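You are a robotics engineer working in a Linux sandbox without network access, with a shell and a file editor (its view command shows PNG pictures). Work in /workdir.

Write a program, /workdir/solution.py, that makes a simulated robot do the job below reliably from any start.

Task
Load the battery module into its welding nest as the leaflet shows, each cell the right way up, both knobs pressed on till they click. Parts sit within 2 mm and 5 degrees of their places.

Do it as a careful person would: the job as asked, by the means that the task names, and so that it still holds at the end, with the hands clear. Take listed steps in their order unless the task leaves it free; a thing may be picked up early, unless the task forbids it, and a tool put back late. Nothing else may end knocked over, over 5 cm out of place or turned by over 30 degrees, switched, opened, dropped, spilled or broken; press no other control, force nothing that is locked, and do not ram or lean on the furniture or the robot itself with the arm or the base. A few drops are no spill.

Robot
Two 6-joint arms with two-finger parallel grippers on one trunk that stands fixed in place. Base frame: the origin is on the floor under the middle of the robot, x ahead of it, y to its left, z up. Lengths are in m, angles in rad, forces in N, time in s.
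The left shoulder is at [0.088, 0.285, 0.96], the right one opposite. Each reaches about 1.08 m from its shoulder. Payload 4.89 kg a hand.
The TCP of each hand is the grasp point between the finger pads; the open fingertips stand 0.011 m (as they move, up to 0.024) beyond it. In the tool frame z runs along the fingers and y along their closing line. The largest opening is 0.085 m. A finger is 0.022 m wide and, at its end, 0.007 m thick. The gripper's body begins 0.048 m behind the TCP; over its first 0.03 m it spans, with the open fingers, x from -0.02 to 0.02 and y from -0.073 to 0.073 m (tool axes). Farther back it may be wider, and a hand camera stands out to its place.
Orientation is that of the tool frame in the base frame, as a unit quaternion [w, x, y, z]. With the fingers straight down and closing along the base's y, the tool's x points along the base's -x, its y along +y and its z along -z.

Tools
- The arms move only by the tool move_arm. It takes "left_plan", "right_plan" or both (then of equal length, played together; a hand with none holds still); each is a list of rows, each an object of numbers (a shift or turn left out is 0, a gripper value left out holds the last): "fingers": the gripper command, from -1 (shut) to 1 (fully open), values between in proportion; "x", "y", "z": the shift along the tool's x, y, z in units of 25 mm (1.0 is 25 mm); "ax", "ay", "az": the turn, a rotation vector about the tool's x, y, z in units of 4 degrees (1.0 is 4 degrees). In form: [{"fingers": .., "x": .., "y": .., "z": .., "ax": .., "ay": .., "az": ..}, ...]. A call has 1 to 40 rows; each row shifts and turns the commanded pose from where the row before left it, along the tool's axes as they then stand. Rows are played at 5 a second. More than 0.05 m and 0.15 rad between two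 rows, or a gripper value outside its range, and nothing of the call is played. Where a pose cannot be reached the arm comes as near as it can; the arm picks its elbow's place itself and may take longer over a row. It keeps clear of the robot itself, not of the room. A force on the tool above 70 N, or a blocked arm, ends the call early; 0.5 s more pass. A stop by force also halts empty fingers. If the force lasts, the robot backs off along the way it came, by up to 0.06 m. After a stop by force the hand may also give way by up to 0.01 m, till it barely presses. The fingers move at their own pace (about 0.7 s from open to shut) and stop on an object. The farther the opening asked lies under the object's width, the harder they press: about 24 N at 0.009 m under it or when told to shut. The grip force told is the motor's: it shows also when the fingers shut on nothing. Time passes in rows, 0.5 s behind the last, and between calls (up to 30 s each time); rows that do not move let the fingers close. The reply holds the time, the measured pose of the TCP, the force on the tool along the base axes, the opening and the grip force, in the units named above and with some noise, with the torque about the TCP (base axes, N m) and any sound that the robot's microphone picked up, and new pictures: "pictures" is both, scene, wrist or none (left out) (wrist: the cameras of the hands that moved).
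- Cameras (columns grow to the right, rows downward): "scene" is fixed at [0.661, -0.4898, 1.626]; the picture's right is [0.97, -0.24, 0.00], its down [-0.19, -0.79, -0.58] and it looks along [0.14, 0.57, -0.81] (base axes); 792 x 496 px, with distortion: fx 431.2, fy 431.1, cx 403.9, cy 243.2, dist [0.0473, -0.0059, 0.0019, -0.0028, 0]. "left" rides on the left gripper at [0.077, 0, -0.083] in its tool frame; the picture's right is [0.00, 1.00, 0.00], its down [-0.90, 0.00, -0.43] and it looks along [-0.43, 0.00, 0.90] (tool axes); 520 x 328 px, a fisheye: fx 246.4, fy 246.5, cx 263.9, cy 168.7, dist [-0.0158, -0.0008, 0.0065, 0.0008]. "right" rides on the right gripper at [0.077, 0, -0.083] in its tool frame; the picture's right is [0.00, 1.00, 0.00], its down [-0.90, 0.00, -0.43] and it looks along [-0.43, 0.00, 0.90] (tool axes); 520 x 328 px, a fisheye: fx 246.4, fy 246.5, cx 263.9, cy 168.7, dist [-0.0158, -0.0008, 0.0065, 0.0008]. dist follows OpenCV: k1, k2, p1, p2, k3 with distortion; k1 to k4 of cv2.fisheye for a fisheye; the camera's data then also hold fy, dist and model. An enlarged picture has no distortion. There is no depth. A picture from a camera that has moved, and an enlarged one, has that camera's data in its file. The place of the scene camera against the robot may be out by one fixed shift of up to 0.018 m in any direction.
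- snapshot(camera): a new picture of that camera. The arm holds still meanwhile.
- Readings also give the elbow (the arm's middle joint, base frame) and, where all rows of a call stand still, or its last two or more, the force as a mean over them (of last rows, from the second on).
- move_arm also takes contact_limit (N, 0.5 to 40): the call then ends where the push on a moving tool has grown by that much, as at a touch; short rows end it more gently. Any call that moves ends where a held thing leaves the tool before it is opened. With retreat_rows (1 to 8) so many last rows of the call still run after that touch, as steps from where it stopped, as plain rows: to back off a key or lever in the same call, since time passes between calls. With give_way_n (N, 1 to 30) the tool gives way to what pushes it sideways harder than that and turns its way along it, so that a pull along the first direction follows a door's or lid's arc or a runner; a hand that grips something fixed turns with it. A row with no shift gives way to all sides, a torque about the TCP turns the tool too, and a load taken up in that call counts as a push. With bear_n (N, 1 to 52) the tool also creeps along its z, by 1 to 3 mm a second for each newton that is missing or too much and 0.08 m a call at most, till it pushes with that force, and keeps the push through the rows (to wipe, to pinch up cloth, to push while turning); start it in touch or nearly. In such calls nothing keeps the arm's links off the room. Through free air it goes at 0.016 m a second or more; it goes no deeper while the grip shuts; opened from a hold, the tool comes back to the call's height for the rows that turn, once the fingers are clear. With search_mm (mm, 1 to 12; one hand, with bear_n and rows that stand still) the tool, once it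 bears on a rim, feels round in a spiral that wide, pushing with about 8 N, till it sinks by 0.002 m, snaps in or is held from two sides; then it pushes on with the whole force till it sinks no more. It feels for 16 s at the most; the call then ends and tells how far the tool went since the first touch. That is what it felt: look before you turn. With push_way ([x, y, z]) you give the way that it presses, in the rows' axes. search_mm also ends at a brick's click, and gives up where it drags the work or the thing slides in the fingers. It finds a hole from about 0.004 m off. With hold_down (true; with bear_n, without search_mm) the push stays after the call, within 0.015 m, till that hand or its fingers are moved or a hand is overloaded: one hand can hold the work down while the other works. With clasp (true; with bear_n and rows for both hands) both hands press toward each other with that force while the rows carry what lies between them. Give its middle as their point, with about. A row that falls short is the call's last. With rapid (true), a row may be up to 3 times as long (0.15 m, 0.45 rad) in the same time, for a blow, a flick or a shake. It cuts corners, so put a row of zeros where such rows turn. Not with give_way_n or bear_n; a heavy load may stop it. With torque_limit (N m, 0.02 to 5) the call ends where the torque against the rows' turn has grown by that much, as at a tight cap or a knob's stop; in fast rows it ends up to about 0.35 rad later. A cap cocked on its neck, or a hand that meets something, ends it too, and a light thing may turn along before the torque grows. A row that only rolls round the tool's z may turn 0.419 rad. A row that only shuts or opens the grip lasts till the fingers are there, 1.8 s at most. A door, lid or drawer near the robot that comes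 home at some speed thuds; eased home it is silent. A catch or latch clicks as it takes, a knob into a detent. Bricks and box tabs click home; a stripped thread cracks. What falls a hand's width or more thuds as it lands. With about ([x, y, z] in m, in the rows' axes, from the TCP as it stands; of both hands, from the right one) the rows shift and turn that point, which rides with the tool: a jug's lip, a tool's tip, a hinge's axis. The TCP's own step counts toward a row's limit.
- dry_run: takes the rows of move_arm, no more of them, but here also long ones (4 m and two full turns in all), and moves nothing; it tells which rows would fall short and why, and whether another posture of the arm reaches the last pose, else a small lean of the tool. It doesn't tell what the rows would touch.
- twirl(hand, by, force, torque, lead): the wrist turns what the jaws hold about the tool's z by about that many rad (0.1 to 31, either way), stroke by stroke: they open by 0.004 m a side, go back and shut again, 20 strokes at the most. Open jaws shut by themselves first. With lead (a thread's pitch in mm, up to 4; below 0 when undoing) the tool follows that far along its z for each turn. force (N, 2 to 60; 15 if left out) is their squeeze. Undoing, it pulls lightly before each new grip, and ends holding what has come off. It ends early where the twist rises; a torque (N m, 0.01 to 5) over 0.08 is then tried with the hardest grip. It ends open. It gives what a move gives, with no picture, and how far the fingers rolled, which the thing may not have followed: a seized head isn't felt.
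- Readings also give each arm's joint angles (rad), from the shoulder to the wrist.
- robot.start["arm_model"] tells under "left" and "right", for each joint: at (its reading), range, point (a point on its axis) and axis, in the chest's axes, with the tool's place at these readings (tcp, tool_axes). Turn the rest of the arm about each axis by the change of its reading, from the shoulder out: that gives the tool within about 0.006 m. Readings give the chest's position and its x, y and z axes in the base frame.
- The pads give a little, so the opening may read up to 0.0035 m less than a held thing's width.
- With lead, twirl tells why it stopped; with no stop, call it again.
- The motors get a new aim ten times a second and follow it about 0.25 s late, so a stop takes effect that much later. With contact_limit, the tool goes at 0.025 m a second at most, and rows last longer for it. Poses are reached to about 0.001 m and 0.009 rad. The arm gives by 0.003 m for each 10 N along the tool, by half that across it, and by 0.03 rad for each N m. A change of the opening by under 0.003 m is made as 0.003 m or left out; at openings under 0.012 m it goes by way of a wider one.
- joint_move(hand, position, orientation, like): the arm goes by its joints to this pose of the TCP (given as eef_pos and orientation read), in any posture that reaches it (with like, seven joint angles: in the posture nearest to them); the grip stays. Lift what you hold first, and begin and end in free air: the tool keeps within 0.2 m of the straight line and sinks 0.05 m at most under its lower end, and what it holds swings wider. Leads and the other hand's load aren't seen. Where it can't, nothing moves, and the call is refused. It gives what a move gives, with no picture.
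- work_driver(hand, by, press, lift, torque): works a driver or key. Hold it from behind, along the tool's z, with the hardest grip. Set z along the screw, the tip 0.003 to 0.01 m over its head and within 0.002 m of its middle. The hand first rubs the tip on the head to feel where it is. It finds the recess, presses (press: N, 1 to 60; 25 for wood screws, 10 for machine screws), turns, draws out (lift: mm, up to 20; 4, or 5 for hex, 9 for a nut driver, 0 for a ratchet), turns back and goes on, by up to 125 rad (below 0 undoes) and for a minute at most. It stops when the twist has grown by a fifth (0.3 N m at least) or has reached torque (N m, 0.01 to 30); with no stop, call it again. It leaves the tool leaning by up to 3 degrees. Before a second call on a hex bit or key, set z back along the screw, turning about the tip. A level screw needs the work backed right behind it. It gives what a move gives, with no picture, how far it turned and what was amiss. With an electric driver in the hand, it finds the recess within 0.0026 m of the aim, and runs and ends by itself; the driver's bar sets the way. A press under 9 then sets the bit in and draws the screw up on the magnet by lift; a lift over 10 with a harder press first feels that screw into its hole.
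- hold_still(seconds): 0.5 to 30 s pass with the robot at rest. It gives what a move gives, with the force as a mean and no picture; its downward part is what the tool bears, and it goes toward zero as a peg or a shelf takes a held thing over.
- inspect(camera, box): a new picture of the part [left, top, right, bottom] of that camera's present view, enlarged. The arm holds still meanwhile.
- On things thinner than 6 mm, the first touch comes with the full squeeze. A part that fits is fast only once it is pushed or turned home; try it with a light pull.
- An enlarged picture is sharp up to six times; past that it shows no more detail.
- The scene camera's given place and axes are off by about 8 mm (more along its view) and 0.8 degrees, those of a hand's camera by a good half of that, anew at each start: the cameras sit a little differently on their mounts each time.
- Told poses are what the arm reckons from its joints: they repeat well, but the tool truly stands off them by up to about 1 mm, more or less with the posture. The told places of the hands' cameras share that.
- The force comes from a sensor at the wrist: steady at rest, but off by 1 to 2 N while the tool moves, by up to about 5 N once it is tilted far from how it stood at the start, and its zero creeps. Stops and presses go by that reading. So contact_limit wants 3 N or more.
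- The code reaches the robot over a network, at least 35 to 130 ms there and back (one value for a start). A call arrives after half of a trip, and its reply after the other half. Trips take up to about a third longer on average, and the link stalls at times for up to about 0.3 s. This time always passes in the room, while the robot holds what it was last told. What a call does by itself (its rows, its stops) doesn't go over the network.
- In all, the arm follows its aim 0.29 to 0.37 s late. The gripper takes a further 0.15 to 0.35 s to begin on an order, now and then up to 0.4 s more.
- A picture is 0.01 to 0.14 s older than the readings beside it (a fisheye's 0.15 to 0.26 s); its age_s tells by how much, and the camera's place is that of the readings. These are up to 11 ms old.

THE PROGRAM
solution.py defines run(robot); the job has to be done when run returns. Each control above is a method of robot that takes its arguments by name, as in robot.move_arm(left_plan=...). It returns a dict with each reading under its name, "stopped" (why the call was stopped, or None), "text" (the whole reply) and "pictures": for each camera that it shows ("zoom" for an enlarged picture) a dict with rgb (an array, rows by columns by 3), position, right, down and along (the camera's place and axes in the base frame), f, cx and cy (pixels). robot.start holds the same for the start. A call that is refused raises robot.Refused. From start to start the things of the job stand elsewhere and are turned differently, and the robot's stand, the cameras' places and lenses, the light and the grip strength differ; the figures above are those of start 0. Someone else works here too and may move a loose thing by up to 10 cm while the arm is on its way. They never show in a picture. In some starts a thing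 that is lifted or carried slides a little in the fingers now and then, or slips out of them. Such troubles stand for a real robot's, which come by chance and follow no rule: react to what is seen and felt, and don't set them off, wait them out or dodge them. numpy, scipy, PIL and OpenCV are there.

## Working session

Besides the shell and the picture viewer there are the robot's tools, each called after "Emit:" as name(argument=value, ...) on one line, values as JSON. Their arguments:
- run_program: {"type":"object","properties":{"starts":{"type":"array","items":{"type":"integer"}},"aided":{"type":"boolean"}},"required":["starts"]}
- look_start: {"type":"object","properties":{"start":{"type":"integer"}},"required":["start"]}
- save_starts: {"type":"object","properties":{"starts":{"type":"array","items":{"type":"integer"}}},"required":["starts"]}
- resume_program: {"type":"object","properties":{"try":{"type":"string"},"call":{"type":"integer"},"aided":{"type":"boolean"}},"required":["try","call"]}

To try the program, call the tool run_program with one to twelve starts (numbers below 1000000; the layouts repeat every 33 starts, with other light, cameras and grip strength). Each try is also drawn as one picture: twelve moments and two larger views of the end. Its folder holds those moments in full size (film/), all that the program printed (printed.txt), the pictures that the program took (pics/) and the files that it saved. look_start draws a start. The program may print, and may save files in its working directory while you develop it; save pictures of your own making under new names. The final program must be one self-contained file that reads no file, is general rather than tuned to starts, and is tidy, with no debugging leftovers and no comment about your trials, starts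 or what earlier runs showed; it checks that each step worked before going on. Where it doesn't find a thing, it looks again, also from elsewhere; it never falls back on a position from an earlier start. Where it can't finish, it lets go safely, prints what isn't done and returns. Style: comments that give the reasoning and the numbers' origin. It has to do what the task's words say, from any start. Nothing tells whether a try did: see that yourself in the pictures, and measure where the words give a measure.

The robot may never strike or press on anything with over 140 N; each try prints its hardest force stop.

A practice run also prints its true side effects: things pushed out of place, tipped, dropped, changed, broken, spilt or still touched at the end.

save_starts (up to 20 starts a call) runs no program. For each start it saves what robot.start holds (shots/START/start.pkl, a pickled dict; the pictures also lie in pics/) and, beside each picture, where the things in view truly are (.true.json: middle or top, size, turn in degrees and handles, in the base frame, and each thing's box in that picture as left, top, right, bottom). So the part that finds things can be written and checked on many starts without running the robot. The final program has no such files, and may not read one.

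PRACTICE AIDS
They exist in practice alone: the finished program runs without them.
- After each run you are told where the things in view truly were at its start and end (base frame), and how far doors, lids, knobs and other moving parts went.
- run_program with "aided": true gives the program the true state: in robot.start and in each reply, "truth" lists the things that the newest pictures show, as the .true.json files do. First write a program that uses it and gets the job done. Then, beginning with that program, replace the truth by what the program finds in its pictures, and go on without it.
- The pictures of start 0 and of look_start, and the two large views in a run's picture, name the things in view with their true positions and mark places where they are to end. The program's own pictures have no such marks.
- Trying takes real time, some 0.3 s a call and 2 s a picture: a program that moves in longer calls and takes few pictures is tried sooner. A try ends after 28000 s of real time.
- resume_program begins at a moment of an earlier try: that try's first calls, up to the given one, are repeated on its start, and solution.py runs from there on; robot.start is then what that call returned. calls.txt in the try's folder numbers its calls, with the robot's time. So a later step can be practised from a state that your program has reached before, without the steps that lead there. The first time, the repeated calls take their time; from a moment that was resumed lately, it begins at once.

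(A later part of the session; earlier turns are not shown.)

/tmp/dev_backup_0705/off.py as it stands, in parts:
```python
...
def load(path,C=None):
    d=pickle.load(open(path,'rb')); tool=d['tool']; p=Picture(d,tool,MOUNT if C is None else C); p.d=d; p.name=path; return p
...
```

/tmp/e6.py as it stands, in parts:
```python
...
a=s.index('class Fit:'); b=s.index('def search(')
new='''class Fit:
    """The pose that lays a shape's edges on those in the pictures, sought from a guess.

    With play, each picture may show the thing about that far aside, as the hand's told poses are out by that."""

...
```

View /workdir/view/a.png

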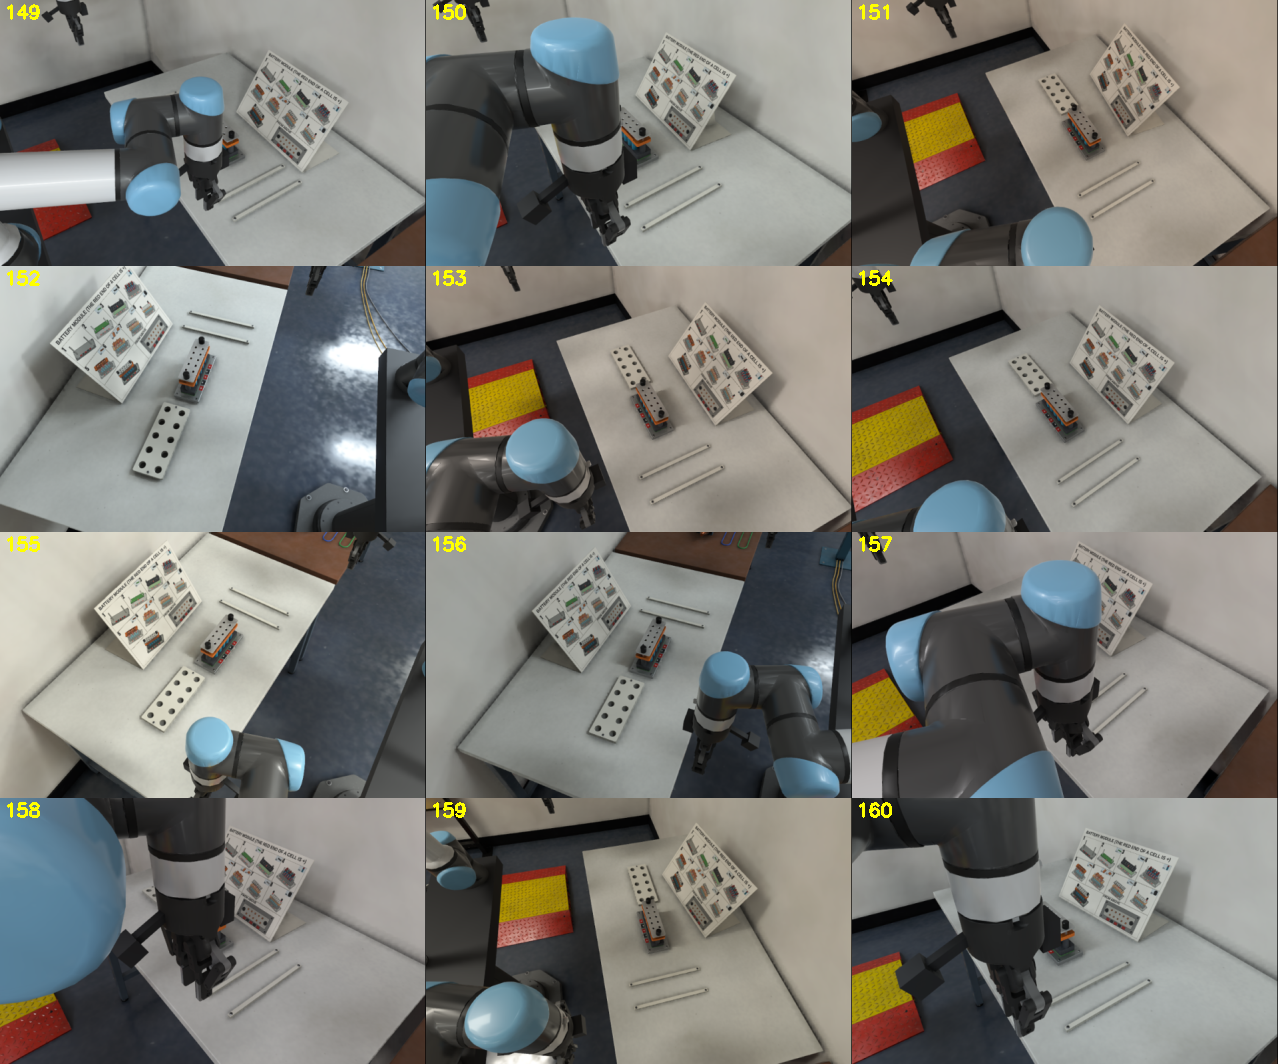

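View /workdir/view/b.png

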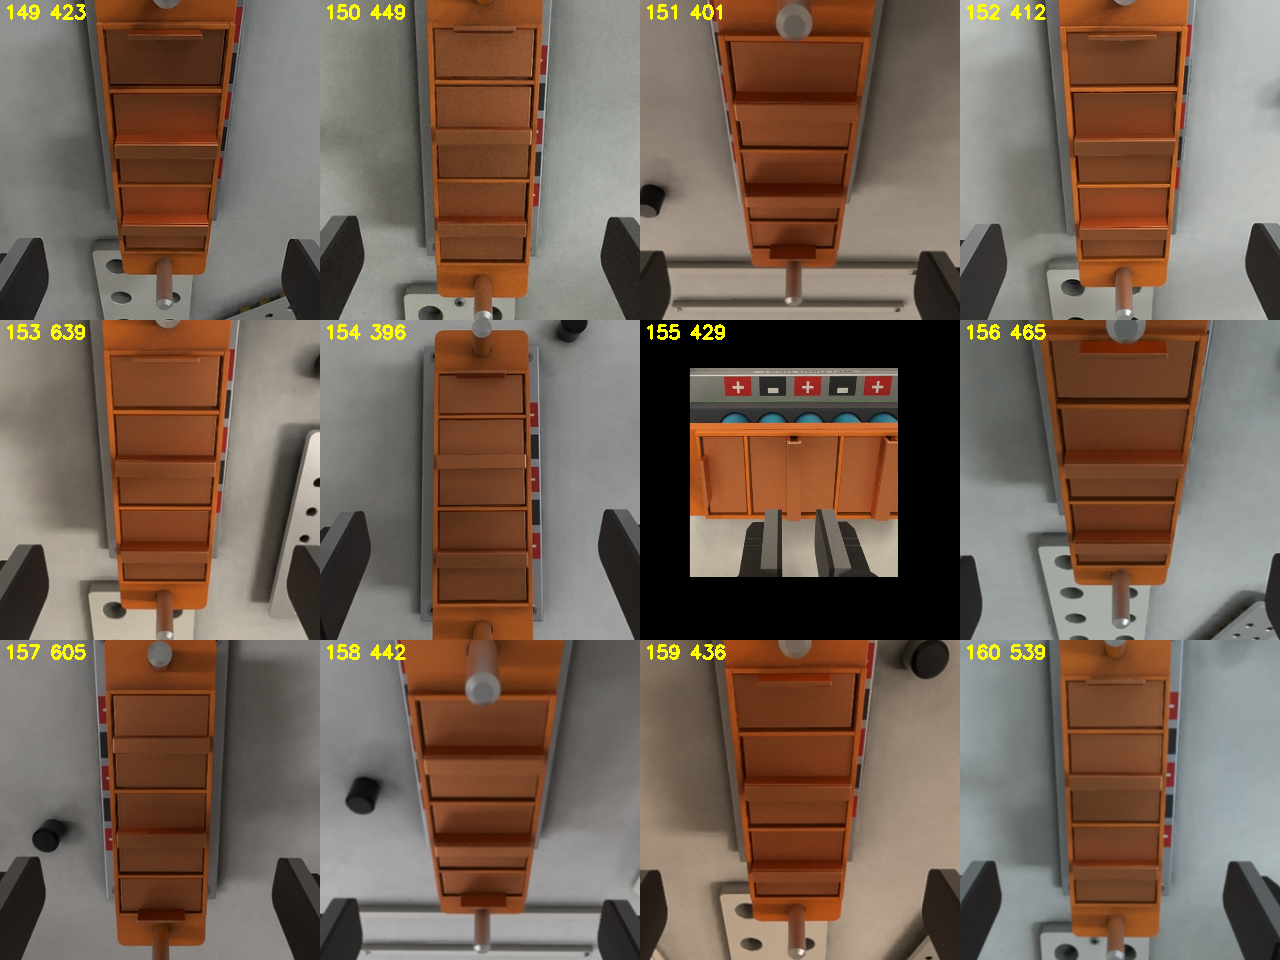

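```bash
cd /workdir && python3 - <<'E'
import json,glob,numpy as np,cv2
nest={149:(.835,-.04),150:(.835,.01),157:(.835,-.04),158:(.835,-.04),160:(.835,.01)}
A=[]
for s,(x,y) in nest.items():
    fs=sorted(glob.glob(f'runs/047_start{s}/pics/*_zoom.png'),key=lambda f:int(f.split('/')[-1].split('_')[0]))
    for f in fs[::-1]:
        d=json.load(open(f[:-3]+'json'))
        p=np.array(d['position']);R=np.array([d['right'],d['down'],d['along']])
        X=R@(np.array([x,y+.08,.863])-p); u=X[:2]/X[2]*d['f']+(d['cx'],d['cy'])
        if 0<X[2]<.2 and (u>100).all() and (u<420).all(): break
    t=cv2.resize(cv2.imread(f),(300,300),interpolation=cv2.INTER_AREA);cv2.putText(t,f'{s} {f.split("/")[-1][:3]}',(4,18),0,.6,(0,255,255),2);A.append(t)
cv2.imwrite('view/a.png',np.hstack(A))
E
cmp solution.py runs/047_start156/solution.py && echo same; cp solution.py /tmp/final_047.py; cp -r dev /tmp/dev_backup_0800
```

```text
same
```

View /workdir/view/a.png

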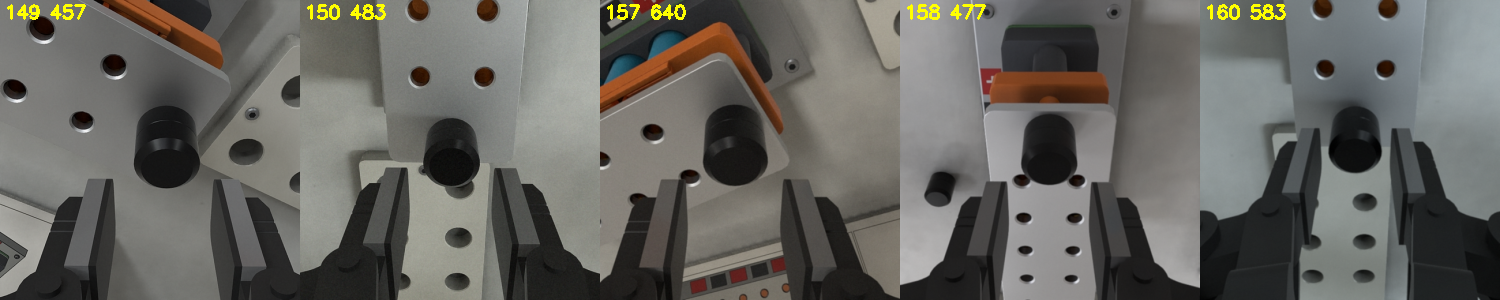

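Emit:
run_program(starts=[161,162,163,164,165,166,167,168,169,170,171,172])

```text
start 161: the program ran to its end; ended at 908 s after 428 calls; force stops 0; side effects: none; picture: runs/048_start161/film.png
truly, at the start (base frame, m): insulating plate middle [0.735, -0.31, 0.752], turned -90.0 degrees; lower cell frame middle [0.869, -0.29, 0.779], turned 120.0 degrees; upper cell frame middle [0.736, 0.027, 0.748], turned 87.0 degrees; battery cell middle [0.828, 0.339, 0.775], turned -90.0 degrees; battery cell middle [1.005, 0.306, 0.775], turned 31.0 degrees; battery cell middle [0.828, 0.287, 0.775], turned -90.0 degrees; battery cell middle [0.933, 0.212, 0.775], turned 30.0 degrees; battery cell middle [0.828, 0.235, 0.775], turned -90.0 degrees; battery cell middle [0.882, 0.235, 0.775], turned -90.0 degrees; battery cell middle [0.828, 0.183, 0.775], turned -90.0 degrees; battery cell middle [0.882, 0.183, 0.775], turned -90.0 degrees; battery cell middle [0.828, 0.131, 0.775], turned -90.0 degrees; battery cell middle [0.882, 0.131, 0.775], turned -90.0 degrees; bridge bus bar middle [0.644, 0.047, 0.746], turned -115.0 degrees; bridge bus bar middle [0.943, 0.151, 0.746], turned -15.0 degrees; terminal bus bar middle [0.908, -0.038, 0.746], turned 15.0 degrees
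truly, at the end (base frame, m): insulating plate middle [0.835, -0.04, 0.757], turned -90.0 degrees; lower cell frame middle [0.835, -0.04, 0.788], turned 90.0 degrees; upper cell frame middle [0.835, -0.04, 0.825], turned -90.0 degrees; battery cell middle [0.848, 0.012, 0.794], turned -135.0 degrees; battery cell middle [0.822, -0.092, 0.794], turned -13.0 degrees; battery cell middle [0.848, -0.014, 0.794], turned -60.0 degrees; battery cell middle [0.822, -0.066, 0.794], turned 90.0 degrees; battery cell middle [0.848, -0.066, 0.794], turned -31.0 degrees; battery cell middle [0.822, 0.012, 0.794], turned -23.0 degrees; battery cell middle [0.848, -0.092, 0.794], turned -77.0 degrees; battery cell middle [0.822, -0.014, 0.794], turned -1.0 degrees; battery cell middle [0.848, -0.04, 0.794], turned -45.0 degrees; battery cell middle [0.822, -0.04, 0.794], turned -113.0 degrees; bridge bus bar middle [0.835, -0.001, 0.835], turned -91.0 degrees; bridge bus bar middle [0.835, -0.053, 0.835], turned -91.0 degrees; terminal bus bar middle [0.835, -0.093, 0.835], turned -90.0 degrees
The module is loaded and both knobs have clicked.

start 162: the program ran to its end; ended at 941 s after 421 calls; force stops 0; side effects: none; picture: runs/048_start162/film.png
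truly, at the start (base frame, m): insulating plate middle [0.742, -0.294, 0.752], turned -90.0 degrees; lower cell frame middle [0.949, -0.14, 0.769], turned 98.0 degrees; upper cell frame middle [0.859, -0.429, 0.754], turned 110.0 degrees; battery cell middle [0.794, 0.34, 0.775], turned 170.0 degrees; battery cell middle [0.784, 0.435, 0.775], turned 12.0 degrees; battery cell middle [0.828, 0.287, 0.775], turned -90.0 degrees; battery cell middle [0.882, 0.287, 0.775], turned -90.0 degrees; battery cell middle [0.828, 0.235, 0.775], turned -90.0 degrees; battery cell middle [0.882, 0.235, 0.775], turned -90.0 degrees; battery cell middle [0.828, 0.183, 0.775], turned -90.0 degrees; battery cell middle [0.882, 0.183, 0.775], turned -90.0 degrees; battery cell middle [0.783, 0.126, 0.775], turned -48.0 degrees; battery cell middle [0.858, 0.081, 0.775], turned 89.0 degrees; bridge bus bar middle [0.877, -0.189, 0.746], turned -8.0 degrees; bridge bus bar middle [0.632, -0.327, 0.746], turned 1.0 degrees; terminal bus bar middle [0.706, 0.042, 0.746], turned 10.0 degrees
truly, at the end (base frame, m): insulating plate middle [0.835, -0.04, 0.757], turned 90.0 degrees; lower cell frame middle [0.835, -0.04, 0.788], turned 90.0 degrees; upper cell frame middle [0.835, -0.04, 0.825], turned -90.0 degrees; battery cell middle [0.848, -0.014, 0.794], turned 40.0 degrees; battery cell middle [0.848, 0.012, 0.794], turned -34.0 degrees; battery cell middle [0.848, -0.066, 0.794], turned -15.0 degrees; battery cell middle [0.822, -0.014, 0.794], turned 0.0 degrees; battery cell middle [0.822, 0.012, 0.794], turned -23.0 degrees; battery cell middle [0.822, -0.04, 0.794], turned -142.0 degrees; battery cell middle [0.848, -0.092, 0.794], turned -60.0 degrees; battery cell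 middle [0.822, -0.066, 0.794], turned -88.0 degrees; battery cell middle [0.848, -0.04, 0.794], turned -3.0 degrees; battery cell middle [0.822, -0.092, 0.794], turned 75.0 degrees; bridge bus bar middle [0.836, -0.053, 0.835], turned -90.0 degrees; bridge bus bar middle [0.836, -0.001, 0.835], turned 90.0 degrees; terminal bus bar middle [0.834, -0.092, 0.835], turned -90.0 degrees
The module is loaded and both knobs have clicked.

start 163: the program ran to its end; ended at 884 s after 394 calls; force stops 0; side effects: none; picture: runs/048_start163/film.png
truly, at the start (base frame, m): insulating plate middle [0.735, -0.31, 0.752], turned -90.0 degrees; lower cell frame middle [1.045, -0.347, 0.769], turned -26.0 degrees; upper cell frame middle [0.87, -0.285, 0.758], turned -81.0 degrees; battery cell middle [0.651, 0.304, 0.775], turned 27.0 degrees; battery cell middle [0.972, 0.403, 0.775], turned 82.0 degrees; battery cell middle [0.718, 0.296, 0.775], turned 86.0 degrees; battery cell middle [0.882, 0.287, 0.775], turned -90.0 degrees; battery cell middle [0.828, 0.235, 0.775], turned -90.0 degrees; battery cell middle [0.882, 0.235, 0.775], turned -90.0 degrees; battery cell middle [0.828, 0.183, 0.775], turned -90.0 degrees; battery cell middle [0.882, 0.183, 0.775], turned -90.0 degrees; battery cell middle [0.698, 0.143, 0.775], turned -137.0 degrees; battery cell middle [0.882, 0.131, 0.775], turned -90.0 degrees; bridge bus bar middle [0.964, 0.107, 0.746], turned -81.0 degrees; bridge bus bar middle [0.768, 0.114, 0.746], turned 44.0 degrees; terminal bus bar middle [0.914, -0.104, 0.746], turned -28.0 degrees
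truly, at the end (base frame, m): insulating plate middle [0.835, -0.04, 0.757], turned 90.0 degrees; lower cell frame middle [0.835, -0.04, 0.788], turned 90.0 degrees; upper cell frame middle [0.835, -0.04, 0.825], turned -90.0 degrees; battery cell middle [0.848, -0.014, 0.794], turned -146.0 degrees; battery cell middle [0.822, -0.014, 0.794], turned -148.0 degrees; battery cell middle [0.848, -0.066, 0.794], turned 170.0 degrees; battery cell middle [0.822, -0.04, 0.794], turned -141.0 degrees; battery cell middle [0.848, -0.092, 0.794], turned -150.0 degrees; battery cell middle [0.822, -0.066, 0.794], turned -90.0 degrees; battery cell middle [0.848, -0.04, 0.794], turned -45.0 degrees; battery cell middle [0.822, -0.092, 0.794], turned -115.0 degrees; battery cell middle [0.848, 0.012, 0.794], turned -167.0 degrees; battery cell middle [0.822, 0.012, 0.794], turned -6.0 degrees; bridge bus bar middle [0.835, -0.053, 0.835], turned -91.0 degrees; bridge bus bar middle [0.835, -0.002, 0.835], turned 90.0 degrees; terminal bus bar middle [0.836, -0.092, 0.835], turned -90.0 degrees
The module is loaded and both knobs have clicked.

start 164: the program ran to its end; ended at 967 s after 429 calls; force stops 0; side effects: none; picture: runs/048_start164/film.png
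truly, at the start (base frame, m): insulating plate middle [0.735, -0.26, 0.752], turned -90.0 degrees; lower cell frame middle [0.986, -0.325, 0.777], turned -12.0 degrees; upper cell frame middle [0.826, -0.26, 0.758], turned -90.0 degrees; battery cell middle [0.828, 0.389, 0.775], turned -90.0 degrees; battery cell middle [0.882, 0.389, 0.775], turned -90.0 degrees; battery cell middle [0.828, 0.337, 0.775], turned -90.0 degrees; battery cell middle [0.882, 0.337, 0.775], turned -90.0 degrees; battery cell middle [0.828, 0.285, 0.775], turned -90.0 degrees; battery cell middle [0.882, 0.285, 0.775], turned -90.0 degrees; battery cell middle [0.828, 0.233, 0.775], turned -90.0 degrees; battery cell middle [0.882, 0.233, 0.775], turned -90.0 degrees; battery cell middle [0.835, 0.145, 0.775], turned 28.0 degrees; battery cell middle [0.949, 0.175, 0.775], turned -57.0 degrees; bridge bus bar middle [0.947, 0.08, 0.746], turned 23.0 degrees; bridge bus bar middle [0.753, -0.033, 0.746], turned 21.0 degrees; terminal bus bar middle [0.732, 0.052, 0.746], turned 157.0 degrees
truly, at the end (base frame, m): insulating plate middle [0.835, 0.01, 0.757], turned 90.0 degrees; lower cell frame middle [0.835, 0.01, 0.788], turned 90.0 degrees; upper cell frame middle [0.835, 0.01, 0.825], turned -90.0 degrees; battery cell middle [0.848, 0.01, 0.794], turned -157.0 degrees; battery cell middle [0.848, 0.036, 0.794], turned 90.0 degrees; battery cell middle [0.848, -0.042, 0.794], turned -150.0 degrees; battery cell middle [0.848, -0.016, 0.794], turned -74.0 degrees; battery cell middle [0.822, 0.036, 0.794], turned -180.0 degrees; battery cell middle [0.822, 0.062, 0.794], turned 173.0 degrees; battery cell middle [0.822, 0.01, 0.794], turned -117.0 degrees; battery cell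 middle [0.848, 0.062, 0.794], turned -90.0 degrees; battery cell middle [0.822, -0.016, 0.794], turned 142.0 degrees; battery cell middle [0.822, -0.042, 0.794], turned -91.0 degrees; bridge bus bar middle [0.835, -0.003, 0.835], turned 91.0 degrees; bridge bus bar middle [0.835, 0.049, 0.835], turned 90.0 degrees; terminal bus bar middle [0.835, -0.043, 0.835], turned -90.0 degrees
Trying again: the battery cell slipped out of the fingers
The module is loaded and both knobs have clicked.

start 165: the program ran to its end; ended at 983 s after 424 calls; force stops 0; side effects: none; picture: runs/048_start165/film.png
truly, at the start (base frame, m): insulating plate middle [0.71, -0.228, 0.752], turned -91.0 degrees; lower cell frame middle [1.026, -0.219, 0.774], turned -22.0 degrees; upper cell frame middle [0.854, -0.193, 0.758], turned -91.0 degrees; battery cell middle [0.828, 0.439, 0.775], turned -90.0 degrees; battery cell middle [0.872, 0.484, 0.775], turned 102.0 degrees; battery cell middle [0.828, 0.387, 0.775], turned -90.0 degrees; battery cell middle [0.882, 0.387, 0.775], turned -90.0 degrees; battery cell middle [0.828, 0.335, 0.775], turned -90.0 degrees; battery cell middle [0.882, 0.335, 0.775], turned -90.0 degrees; battery cell middle [0.828, 0.283, 0.775], turned -90.0 degrees; battery cell middle [0.882, 0.283, 0.775], turned -90.0 degrees; battery cell middle [0.799, 0.201, 0.775], turned 89.0 degrees; battery cell middle [0.882, 0.231, 0.775], turned -90.0 degrees; bridge bus bar middle [0.927, 0.07, 0.746], turned -117.0 degrees; bridge bus bar middle [0.941, 0.156, 0.746], turned -48.0 degrees; terminal bus bar middle [0.63, 0.145, 0.746], turned -124.0 degrees
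truly, at the end (base frame, m): insulating plate middle [0.835, 0.06, 0.757], turned -90.0 degrees; lower cell frame middle [0.835, 0.06, 0.788], turned 90.0 degrees; upper cell frame middle [0.835, 0.06, 0.825], turned -90.0 degrees; battery cell middle [0.848, 0.06, 0.794], turned -166.0 degrees; battery cell middle [0.848, 0.086, 0.794], turned 93.0 degrees; battery cell middle [0.848, 0.112, 0.794], turned -135.0 degrees; battery cell middle [0.848, 0.034, 0.794], turned -119.0 degrees; battery cell middle [0.848, 0.008, 0.794], turned -150.0 degrees; battery cell middle [0.822, 0.086, 0.794], turned 142.0 degrees; battery cell middle [0.822, 0.06, 0.794], turned -38.0 degrees; battery cell middle [0.822, 0.034, 0.794], turned 7.0 degrees; battery cell middle [0.822, 0.008, 0.794], turned 69.0 degrees; battery cell middle [0.822, 0.112, 0.794], turned 171.0 degrees; bridge bus bar middle [0.835, 0.099, 0.835], turned 90.0 degrees; bridge bus bar middle [0.836, 0.047, 0.835], turned -91.0 degrees; terminal bus bar middle [0.835, 0.008, 0.835], turned -90.0 degrees
The module is loaded and both knobs have clicked.

start 166: the program ran to its end; ended at 941 s after 425 calls; force stops 0; side effects: none; picture: runs/048_start166/film.png
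truly, at the start (base frame, m): insulating plate middle [0.735, -0.31, 0.752], turned -90.0 degrees; lower cell frame middle [1.018, -0.345, 0.769], turned 59.0 degrees; upper cell frame middle [0.857, -0.312, 0.758], turned -90.0 degrees; battery cell middle [0.828, 0.339, 0.775], turned -90.0 degrees; battery cell middle [0.97, 0.431, 0.775], turned 9.0 degrees; battery cell middle [0.828, 0.287, 0.775], turned -90.0 degrees; battery cell middle [0.882, 0.287, 0.775], turned -90.0 degrees; battery cell middle [0.828, 0.235, 0.775], turned -90.0 degrees; battery cell middle [0.882, 0.235, 0.775], turned -90.0 degrees; battery cell middle [0.828, 0.183, 0.775], turned -90.0 degrees; battery cell middle [0.882, 0.183, 0.775], turned -90.0 degrees; battery cell middle [0.773, 0.088, 0.775], turned 54.0 degrees; battery cell middle [0.882, 0.131, 0.775], turned -90.0 degrees; bridge bus bar middle [0.683, 0.073, 0.746], turned -168.0 degrees; bridge bus bar middle [0.739, -0.094, 0.746], turned -11.0 degrees; terminal bus bar middle [0.626, 0.154, 0.746], turned -176.0 degrees
truly, at the end (base frame, m): insulating plate middle [0.835, -0.04, 0.757], turned 90.0 degrees; lower cell frame middle [0.835, -0.04, 0.788], turned 90.0 degrees; upper cell frame middle [0.835, -0.04, 0.825], turned -90.0 degrees; battery cell middle [0.848, -0.04, 0.794], turned -150.0 degrees; battery cell middle [0.848, -0.014, 0.794], turned 51.0 degrees; battery cell middle [0.822, 0.012, 0.794], turned -53.0 degrees; battery cell middle [0.848, -0.066, 0.794], turned -60.0 degrees; battery cell middle [0.822, -0.04, 0.794], turned -113.0 degrees; battery cell middle [0.822, -0.014, 0.794], turned -1.0 degrees; battery cell middle [0.822, -0.066, 0.794], turned -90.0 degrees; battery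 cell middle [0.848, 0.012, 0.794], turned 23.0 degrees; battery cell middle [0.822, -0.092, 0.794], turned -114.0 degrees; bridge bus bar middle [0.835, -0.001, 0.835], turned 90.0 degrees; bridge bus bar middle [0.834, -0.053, 0.835], turned -90.0 degrees; terminal bus bar middle [0.835, -0.093, 0.835], turned -90.0 degrees; welding mask middle [0.835, -0.04, 0.841], turned 90.0 degrees
The module is loaded and both knobs have clicked.

start 167: the program ran to its end; ended at 1200 s after 525 calls; force stops 0; side effects: none; picture: runs/048_start167/film.png
truly, at the start (base frame, m): insulating plate middle [0.735, -0.31, 0.752], turned -90.0 degrees; lower cell frame middle [1.029, -0.318, 0.775], turned -145.0 degrees; upper cell frame middle [0.816, -0.309, 0.758], turned -90.0 degrees; battery cell middle [0.796, 0.404, 0.775], turned 64.0 degrees; battery cell middle [0.875, 0.378, 0.775], turned -15.0 degrees; battery cell middle [0.828, 0.287, 0.775], turned -90.0 degrees; battery cell middle [0.882, 0.287, 0.775], turned -90.0 degrees; battery cell middle [0.828, 0.235, 0.775], turned -90.0 degrees; battery cell middle [0.882, 0.235, 0.775], turned -90.0 degrees; battery cell middle [0.828, 0.183, 0.775], turned -90.0 degrees; battery cell middle [0.882, 0.183, 0.775], turned -90.0 degrees; battery cell middle [0.717, 0.022, 0.775], turned 122.0 degrees; battery cell middle [0.882, 0.131, 0.775], turned -90.0 degrees; bridge bus bar middle [0.637, -0.021, 0.746], turned 170.0 degrees; bridge bus bar middle [0.913, -0.107, 0.746], turned -104.0 degrees; terminal bus bar middle [0.934, 0.042, 0.746], turned -163.0 degrees
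truly, at the end (base frame, m): insulating plate middle [0.835, -0.04, 0.757], turned 90.0 degrees; lower cell frame middle [0.835, -0.04, 0.788], turned -90.0 degrees; upper cell frame middle [0.835, -0.04, 0.825], turned -90.0 degrees; battery cell middle [0.848, -0.014, 0.794], turned 174.0 degrees; battery cell middle [0.848, -0.066, 0.794], turned -100.0 degrees; battery cell middle [0.848, -0.092, 0.794], turned -152.0 degrees; battery cell middle [0.822, -0.014, 0.794], turned -124.0 degrees; battery cell middle [0.822, -0.092, 0.794], turned -82.0 degrees; battery cell middle [0.822, -0.04, 0.794], turned -96.0 degrees; battery cell middle [0.848, -0.04, 0.794], turned -45.0 degrees; battery cell middle [0.822, -0.066, 0.794], turned -78.0 degrees; battery cell middle [0.848, 0.012, 0.794], turned 77.0 degrees; battery cell middle [0.822, 0.012, 0.794], turned -5.0 degrees; bridge bus bar middle [0.835, 0.0, 0.835], turned 90.0 degrees; bridge bus bar middle [0.835, -0.053, 0.835], turned -90.0 degrees; terminal bus bar middle [0.836, -0.093, 0.835], turned -90.0 degrees
Trying again: the fingers missed the terminal bus bar
Trying again: the battery cell slipped out of the fingers
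Trying again: the battery cell slipped out of the fingers
The module is loaded and both knobs have clicked.

start 168: the program ran to its end; ended at 1019 s after 487 calls; force stops 0; side effects: none; picture: runs/048_start168/film.png
truly, at the start (base frame, m): insulating plate middle [0.736, -0.325, 0.752], turned -88.0 degrees; lower cell frame middle [0.905, -0.337, 0.779], turned -89.0 degrees; upper cell frame middle [0.826, -0.36, 0.758], turned -90.0 degrees; battery cell middle [0.828, 0.289, 0.775], turned -90.0 degrees; battery cell middle [0.882, 0.289, 0.775], turned -90.0 degrees; battery cell middle [0.828, 0.237, 0.775], turned -90.0 degrees; battery cell middle [0.882, 0.237, 0.775], turned -90.0 degrees; battery cell middle [0.828, 0.185, 0.775], turned -90.0 degrees; battery cell middle [0.917, 0.175, 0.775], turned 51.0 degrees; battery cell middle [0.828, 0.133, 0.775], turned -90.0 degrees; battery cell middle [0.882, 0.133, 0.775], turned -90.0 degrees; battery cell middle [0.828, 0.081, 0.775], turned -90.0 degrees; battery cell middle [0.882, 0.081, 0.775], turned -90.0 degrees; bridge bus bar middle [0.981, 0.188, 0.746], turned -82.0 degrees; bridge bus bar middle [0.923, -0.107, 0.746], turned 179.0 degrees; terminal bus bar middle [0.632, -0.22, 0.746], turned 62.0 degrees
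truly, at the end (base frame, m): insulating plate middle [0.835, -0.09, 0.757], turned -90.0 degrees; lower cell frame middle [0.835, -0.09, 0.788], turned -90.0 degrees; upper cell frame middle [0.835, -0.09, 0.825], turned -90.0 degrees; battery cell middle [0.848, -0.116, 0.794], turned -14.0 degrees; battery cell middle [0.848, -0.064, 0.794], turned -44.0 degrees; battery cell middle [0.822, -0.038, 0.794], turned -45.0 degrees; battery cell middle [0.822, -0.064, 0.794], turned -11.0 degrees; battery cell middle [0.822, -0.09, 0.794], turned -112.0 degrees; battery cell middle [0.822, -0.116, 0.794], turned 59.0 degrees; battery cell middle [0.848, -0.038, 0.794], turned -67.0 degrees; battery cell middle [0.822, -0.142, 0.794], turned -112.0 degrees; battery cell middle [0.848, -0.09, 0.794], turned -82.0 degrees; battery cell middle [0.848, -0.142, 0.794], turned 165.0 degrees; bridge bus bar middle [0.835, -0.103, 0.835], turned -90.0 degrees; bridge bus bar middle [0.835, -0.051, 0.835], turned 90.0 degrees; terminal bus bar middle [0.835, -0.142, 0.835], turned -91.0 degrees
Trying again: the battery cell slipped out of the fingers
Trying again: the fingers missed the bridge bus bar
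The module is loaded and both knobs have clicked.

start 169: the program ran to its end; ended at 996 s after 441 calls; force stops 0; side effects: none; picture: runs/048_start169/film.png
truly, at the start (base frame, m): insulating plate middle [0.746, -0.36, 0.752], turned -92.0 degrees; lower cell frame middle [1.069, -0.354, 0.769], turned 61.0 degrees; upper cell frame middle [0.901, -0.342, 0.758], turned -94.0 degrees; battery cell middle [0.828, 0.289, 0.775], turned -90.0 degrees; battery cell middle [0.923, 0.246, 0.775], turned -151.0 degrees; battery cell middle [0.828, 0.237, 0.775], turned -90.0 degrees; battery cell middle [0.882, 0.237, 0.775], turned -90.0 degrees; battery cell middle [0.828, 0.185, 0.775], turned -90.0 degrees; battery cell middle [0.882, 0.185, 0.775], turned -90.0 degrees; battery cell middle [0.828, 0.133, 0.775], turned -90.0 degrees; battery cell middle [0.882, 0.133, 0.775], turned -90.0 degrees; battery cell middle [0.85, 0.031, 0.775], turned -161.0 degrees; battery cell middle [0.882, 0.081, 0.775], turned -90.0 degrees; bridge bus bar middle [0.921, -0.098, 0.746], turned 27.0 degrees; bridge bus bar middle [0.725, 0.112, 0.746], turned -132.0 degrees; terminal bus bar middle [0.728, -0.037, 0.746], turned 22.0 degrees
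truly, at the end (base frame, m): insulating plate middle [0.835, -0.09, 0.757], turned -90.0 degrees; lower cell frame middle [0.835, -0.09, 0.788], turned 90.0 degrees; upper cell frame middle [0.835, -0.09, 0.825], turned -90.0 degrees; battery cell middle [0.848, -0.064, 0.794], turned -15.0 degrees; battery cell middle [0.822, -0.116, 0.794], turned -99.0 degrees; battery cell middle [0.848, -0.116, 0.794], turned -15.0 degrees; battery cell middle [0.822, -0.064, 0.794], turned -8.0 degrees; battery cell middle [0.822, -0.038, 0.794], turned -45.0 degrees; battery cell middle [0.822, -0.09, 0.794], turned -114.0 degrees; battery cell middle [0.848, -0.09, 0.794], turned -45.0 degrees; battery cell middle [0.822, -0.142, 0.794], turned -98.0 degrees; battery cell middle [0.848, -0.038, 0.794], turned -131.0 degrees; battery cell middle [0.848, -0.142, 0.794], turned 165.0 degrees; bridge bus bar middle [0.836, -0.103, 0.835], turned -90.0 degrees; bridge bus bar middle [0.835, -0.051, 0.835], turned -90.0 degrees; terminal bus bar middle [0.835, -0.143, 0.835], turned -90.0 degrees
The module is loaded and both knobs have clicked.

start 170: the program ran to its end; ended at 1040 s after 445 calls; force stops 0; side effects: none; picture: runs/048_start170/film.png
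truly, at the start (base frame, m): insulating plate middle [0.696, -0.29, 0.752], turned -93.0 degrees; lower cell frame middle [0.973, -0.398, 0.775], turned 155.0 degrees; upper cell frame middle [0.914, -0.168, 0.748], turned 52.0 degrees; battery cell middle [0.708, 0.376, 0.775], turned 76.0 degrees; battery cell middle [0.955, 0.326, 0.775], turned -62.0 degrees; battery cell middle [0.828, 0.287, 0.775], turned -90.0 degrees; battery cell middle [0.961, 0.18, 0.775], turned -170.0 degrees; battery cell middle [0.828, 0.235, 0.775], turned -90.0 degrees; battery cell middle [0.882, 0.235, 0.775], turned -90.0 degrees; battery cell middle [0.743, 0.195, 0.775], turned 164.0 degrees; battery cell middle [0.882, 0.183, 0.775], turned -90.0 degrees; battery cell middle [0.8, 0.092, 0.775], turned 166.0 degrees; battery cell middle [0.876, 0.093, 0.775], turned -152.0 degrees; bridge bus bar middle [0.725, 0.281, 0.746], turned 43.0 degrees; bridge bus bar middle [0.662, 0.026, 0.746], turned -134.0 degrees; terminal bus bar middle [0.612, -0.11, 0.746], turned 92.0 degrees
truly, at the end (base frame, m): insulating plate middle [0.835, -0.04, 0.757], turned 90.0 degrees; lower cell frame middle [0.835, -0.04, 0.788], turned -90.0 degrees; upper cell frame middle [0.835, -0.04, 0.825], turned -90.0 degrees; battery cell middle [0.848, 0.012, 0.794], turned 32.0 degrees; battery cell middle [0.848, -0.014, 0.794], turned 1.0 degrees; battery cell middle [0.848, -0.066, 0.794], turned -15.0 degrees; battery cell middle [0.822, -0.092, 0.794], turned 153.0 degrees; battery cell middle [0.822, 0.012, 0.794], turned -45.0 degrees; battery cell middle [0.822, -0.014, 0.794], turned -8.0 degrees; battery cell middle [0.848, -0.092, 0.794], turned -166.0 degrees; battery cell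 middle [0.822, -0.04, 0.794], turned -113.0 degrees; battery cell middle [0.822, -0.066, 0.794], turned 48.0 degrees; bridge bus bar middle [0.836, -0.053, 0.835], turned 90.0 degrees; bridge bus bar middle [0.835, -0.001, 0.835], turned 90.0 degrees; terminal bus bar middle [0.835, -0.093, 0.835], turned -90.0 degrees; welding mask middle [0.835, -0.04, 0.841], turned -90.0 degrees
Trying again: the lower cell frame is no longer where it was
The module is loaded and both knobs have clicked.

start 171: the program ran to its end; ended at 899 s after 409 calls; force stops 0; side effects: none; picture: runs/048_start171/film.png
truly, at the start (base frame, m): insulating plate middle [0.731, -0.428, 0.752], turned -92.0 degrees; lower cell frame middle [0.933, -0.325, 0.776], turned -98.0 degrees; upper cell frame middle [0.826, -0.41, 0.758], turned -90.0 degrees; battery cell middle [0.828, 0.239, 0.775], turned -90.0 degrees; battery cell middle [1.024, 0.262, 0.775], turned 57.0 degrees; battery cell middle [0.828, 0.187, 0.775], turned -90.0 degrees; battery cell middle [0.882, 0.187, 0.775], turned -90.0 degrees; battery cell middle [0.828, 0.135, 0.775], turned -90.0 degrees; battery cell middle [0.882, 0.135, 0.775], turned -90.0 degrees; battery cell middle [0.828, 0.083, 0.775], turned -90.0 degrees; battery cell middle [0.882, 0.083, 0.775], turned -90.0 degrees; battery cell middle [0.781, -0.016, 0.775], turned -112.0 degrees; battery cell middle [0.882, 0.031, 0.775], turned -90.0 degrees; bridge bus bar middle [0.735, -0.149, 0.746], turned 37.0 degrees; bridge bus bar middle [0.634, -0.088, 0.746], turned -67.0 degrees; terminal bus bar middle [1.017, 0.027, 0.746], turned 70.0 degrees
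truly, at the end (base frame, m): insulating plate middle [0.835, -0.14, 0.757], turned -90.0 degrees; lower cell frame middle [0.835, -0.14, 0.788], turned -90.0 degrees; upper cell frame middle [0.835, -0.14, 0.825], turned -90.0 degrees; battery cell middle [0.848, -0.114, 0.794], turned -45.0 degrees; battery cell middle [0.822, -0.192, 0.794], turned 14.0 degrees; battery cell middle [0.848, -0.166, 0.794], turned -59.0 degrees; battery cell middle [0.822, -0.114, 0.794], turned -81.0 degrees; battery cell middle [0.822, -0.088, 0.794], turned -96.0 degrees; battery cell middle [0.822, -0.166, 0.794], turned 45.0 degrees; battery cell middle [0.848, -0.14, 0.794], turned -75.0 degrees; battery cell middle [0.822, -0.14, 0.794], turned -80.0 degrees; battery cell middle [0.848, -0.088, 0.794], turned -112.0 degrees; battery cell middle [0.848, -0.192, 0.794], turned 135.0 degrees; bridge bus bar middle [0.835, -0.101, 0.835], turned 90.0 degrees; bridge bus bar middle [0.835, -0.153, 0.835], turned -89.0 degrees; welding mask middle [0.835, -0.14, 0.841], turned -90.0 degrees
The module is loaded and both knobs have clicked.

start 172: the program ran to its end; ended at 958 s after 435 calls; force stops 0; side effects: none; picture: runs/048_start172/film.png
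truly, at the start (base frame, m): insulating plate middle [0.72, -0.29, 0.752], turned -89.0 degrees; lower cell frame middle [0.955, -0.376, 0.778], turned 81.0 degrees; upper cell frame middle [0.831, -0.31, 0.758], turned -93.0 degrees; battery cell middle [0.828, 0.339, 0.775], turned -90.0 degrees; battery cell middle [0.882, 0.339, 0.775], turned -90.0 degrees; battery cell middle [0.828, 0.287, 0.775], turned -90.0 degrees; battery cell middle [0.882, 0.287, 0.775], turned -90.0 degrees; battery cell middle [0.828, 0.235, 0.775], turned -90.0 degrees; battery cell middle [0.882, 0.235, 0.775], turned -90.0 degrees; battery cell middle [0.828, 0.183, 0.775], turned -90.0 degrees; battery cell middle [0.926, 0.186, 0.775], turned 155.0 degrees; battery cell middle [0.828, 0.131, 0.775], turned -90.0 degrees; battery cell middle [0.882, 0.131, 0.775], turned -90.0 degrees; bridge bus bar middle [0.629, -0.172, 0.746], turned 128.0 degrees; bridge bus bar middle [0.674, 0.014, 0.746], turned -62.0 degrees; terminal bus bar middle [0.72, 0.182, 0.746], turned -102.0 degrees
truly, at the end (base frame, m): insulating plate middle [0.835, -0.04, 0.757], turned 90.0 degrees; lower cell frame middle [0.835, -0.04, 0.788], turned 90.0 degrees; upper cell frame middle [0.835, -0.04, 0.825], turned -90.0 degrees; battery cell middle [0.848, 0.012, 0.794], turned -135.0 degrees; battery cell middle [0.848, -0.014, 0.794], turned -68.0 degrees; battery cell middle [0.848, -0.066, 0.794], turned -15.0 degrees; battery cell middle [0.822, -0.014, 0.794], turned 12.0 degrees; battery cell middle [0.822, 0.012, 0.794], turned -24.0 degrees; battery cell middle [0.822, -0.04, 0.794], turned -115.0 degrees; battery cell middle [0.822, -0.066, 0.794], turned 119.0 degrees; battery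 cell middle [0.822, -0.092, 0.794], turned -114.0 degrees; bridge bus bar middle [0.834, -0.053, 0.835], turned 90.0 degrees; bridge bus bar middle [0.835, -0.001, 0.835], turned -90.0 degrees; terminal bus bar middle [0.835, -0.093, 0.835], turned -90.0 degrees; welding mask middle [0.835, -0.04, 0.841], turned 90.0 degrees; lock knob middle [0.835, 0.04, 0.863], turned -140.0 degrees
Trying again: the fingers missed the terminal bus bar
The module is loaded and both knobs have clicked.
```

```bash
cd /workdir && cat > dev/verify.py <<'E'
# usage: verify.py RUN start:x:y ... -> view/a.png (cells, bars), view/b.png (both knobs)
import json,glob,sys,numpy as np,cv2
run=sys.argv[1]
def load(f):
    d=json.load(open(f[:-3]+'json'))
    def proj(P):
        X=(np.atleast_2d(P)-d['position'])@np.array([d['right'],d['down'],d['along']]).T
        return X[:,:2]/X[:,2:]*d['f']+(d['cx'],d['cy']),X[:,2],d['f']
    return proj
def tile(im,c,h,text,n=220):
    k=n/2/h
    t=cv2.warpAffine(im,np.array([[k,0,n/2-k*c[0]],[0,k,n/2-k*c[1]]]),(n,n),flags=cv2.INTER_AREA)
    cv2.putText(t,text,(4,16),0,.5,(0,255,255),2); return t
A=[];B=[]
for a in sys.argv[2:]:
    s,x,y=a.split(':');x=float(x);y=float(y)
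    fs=sorted(glob.glob(f'/workdir/runs/{run}_start{s}/pics/*_zoom.png'),key=lambda f:int(f.split('/')[-1].split('_')[0]))
    best=[None,None]
    for i,f in enumerate(fs):
        u,z,fo=load(f)(np.array([(x+a,y+b,.83) for a in(-.013,.013) for b in(-.052,-.026,0,.026,.052)]))
        if z.min()<.05 or z.max()>.36: continue
        im=cv2.imread(f)
        if u.min()<10 or (u>np.array(im.shape[1::-1])-10).any(): continue
        b,g,r=np.moveaxis(im.astype(float),-1,0)
        def near(m,rad):
            k=max(2,int(rad*fo/z.mean())); return np.array([m[max(0,int(q[1])-k):int(q[1])+k,max(0,int(q[0])-k):int(q[0])+k].mean() for q in u])
        cell=((r>1.6*g)&(r>1.4*b)&(g<1.25*b)&(r>50))|((b>1.3*r)&(g>1.15*r))
        scs=np.minimum(near(cell,.012),.12).sum()+1e-5*i, np.round(near((r>1.3*g)&(g>1.25*b),.006).mean(),1)+1e-4*i
        for j in (0,1):
            if best[j] is None or scs[j]>best[j][0]: best[j]=(scs[j],f,u,im)
    for sc,f,u,im in best: A.append(tile(im,u.mean(0),max(np.abs(u-u.mean(0)).max()*1.6,60),f'{s} {f.split("/")[-1][:3]}'))
    for side in (1,-1):
        for f in fs[::-1]:
            u,z,fo=load(f)([x,y+.08*side,.863])
            if 0<z[0]<.2 and (u>100).all() and (u<420).all(): break
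        B.append(tile(cv2.imread(f),u[0],170,f'{s} {"L" if side>0 else "R"} {f.split("/")[-1][:3]}'))
for n,L in (('a',A),('b',B)):
    L+=[0*L[0]]*(-len(L)%6)
    cv2.imwrite(f'/workdir/view/{n}.png',np.vstack([np.hstack(L[i:i+6]) for i in range(0,len(L),6)]))
E
python3 dev/verify.py 048 161:.835:-.04 162:.835:-.04 163:.835:-.04 164:.835:.01 165:.835:.06 166:.835:-.04 167:.835:-.04 168:.835:-.09 169:.835:-.09 170:.835:-.04 171:.835:-.14 172:.835:-.04
```

```text
(no output)
```

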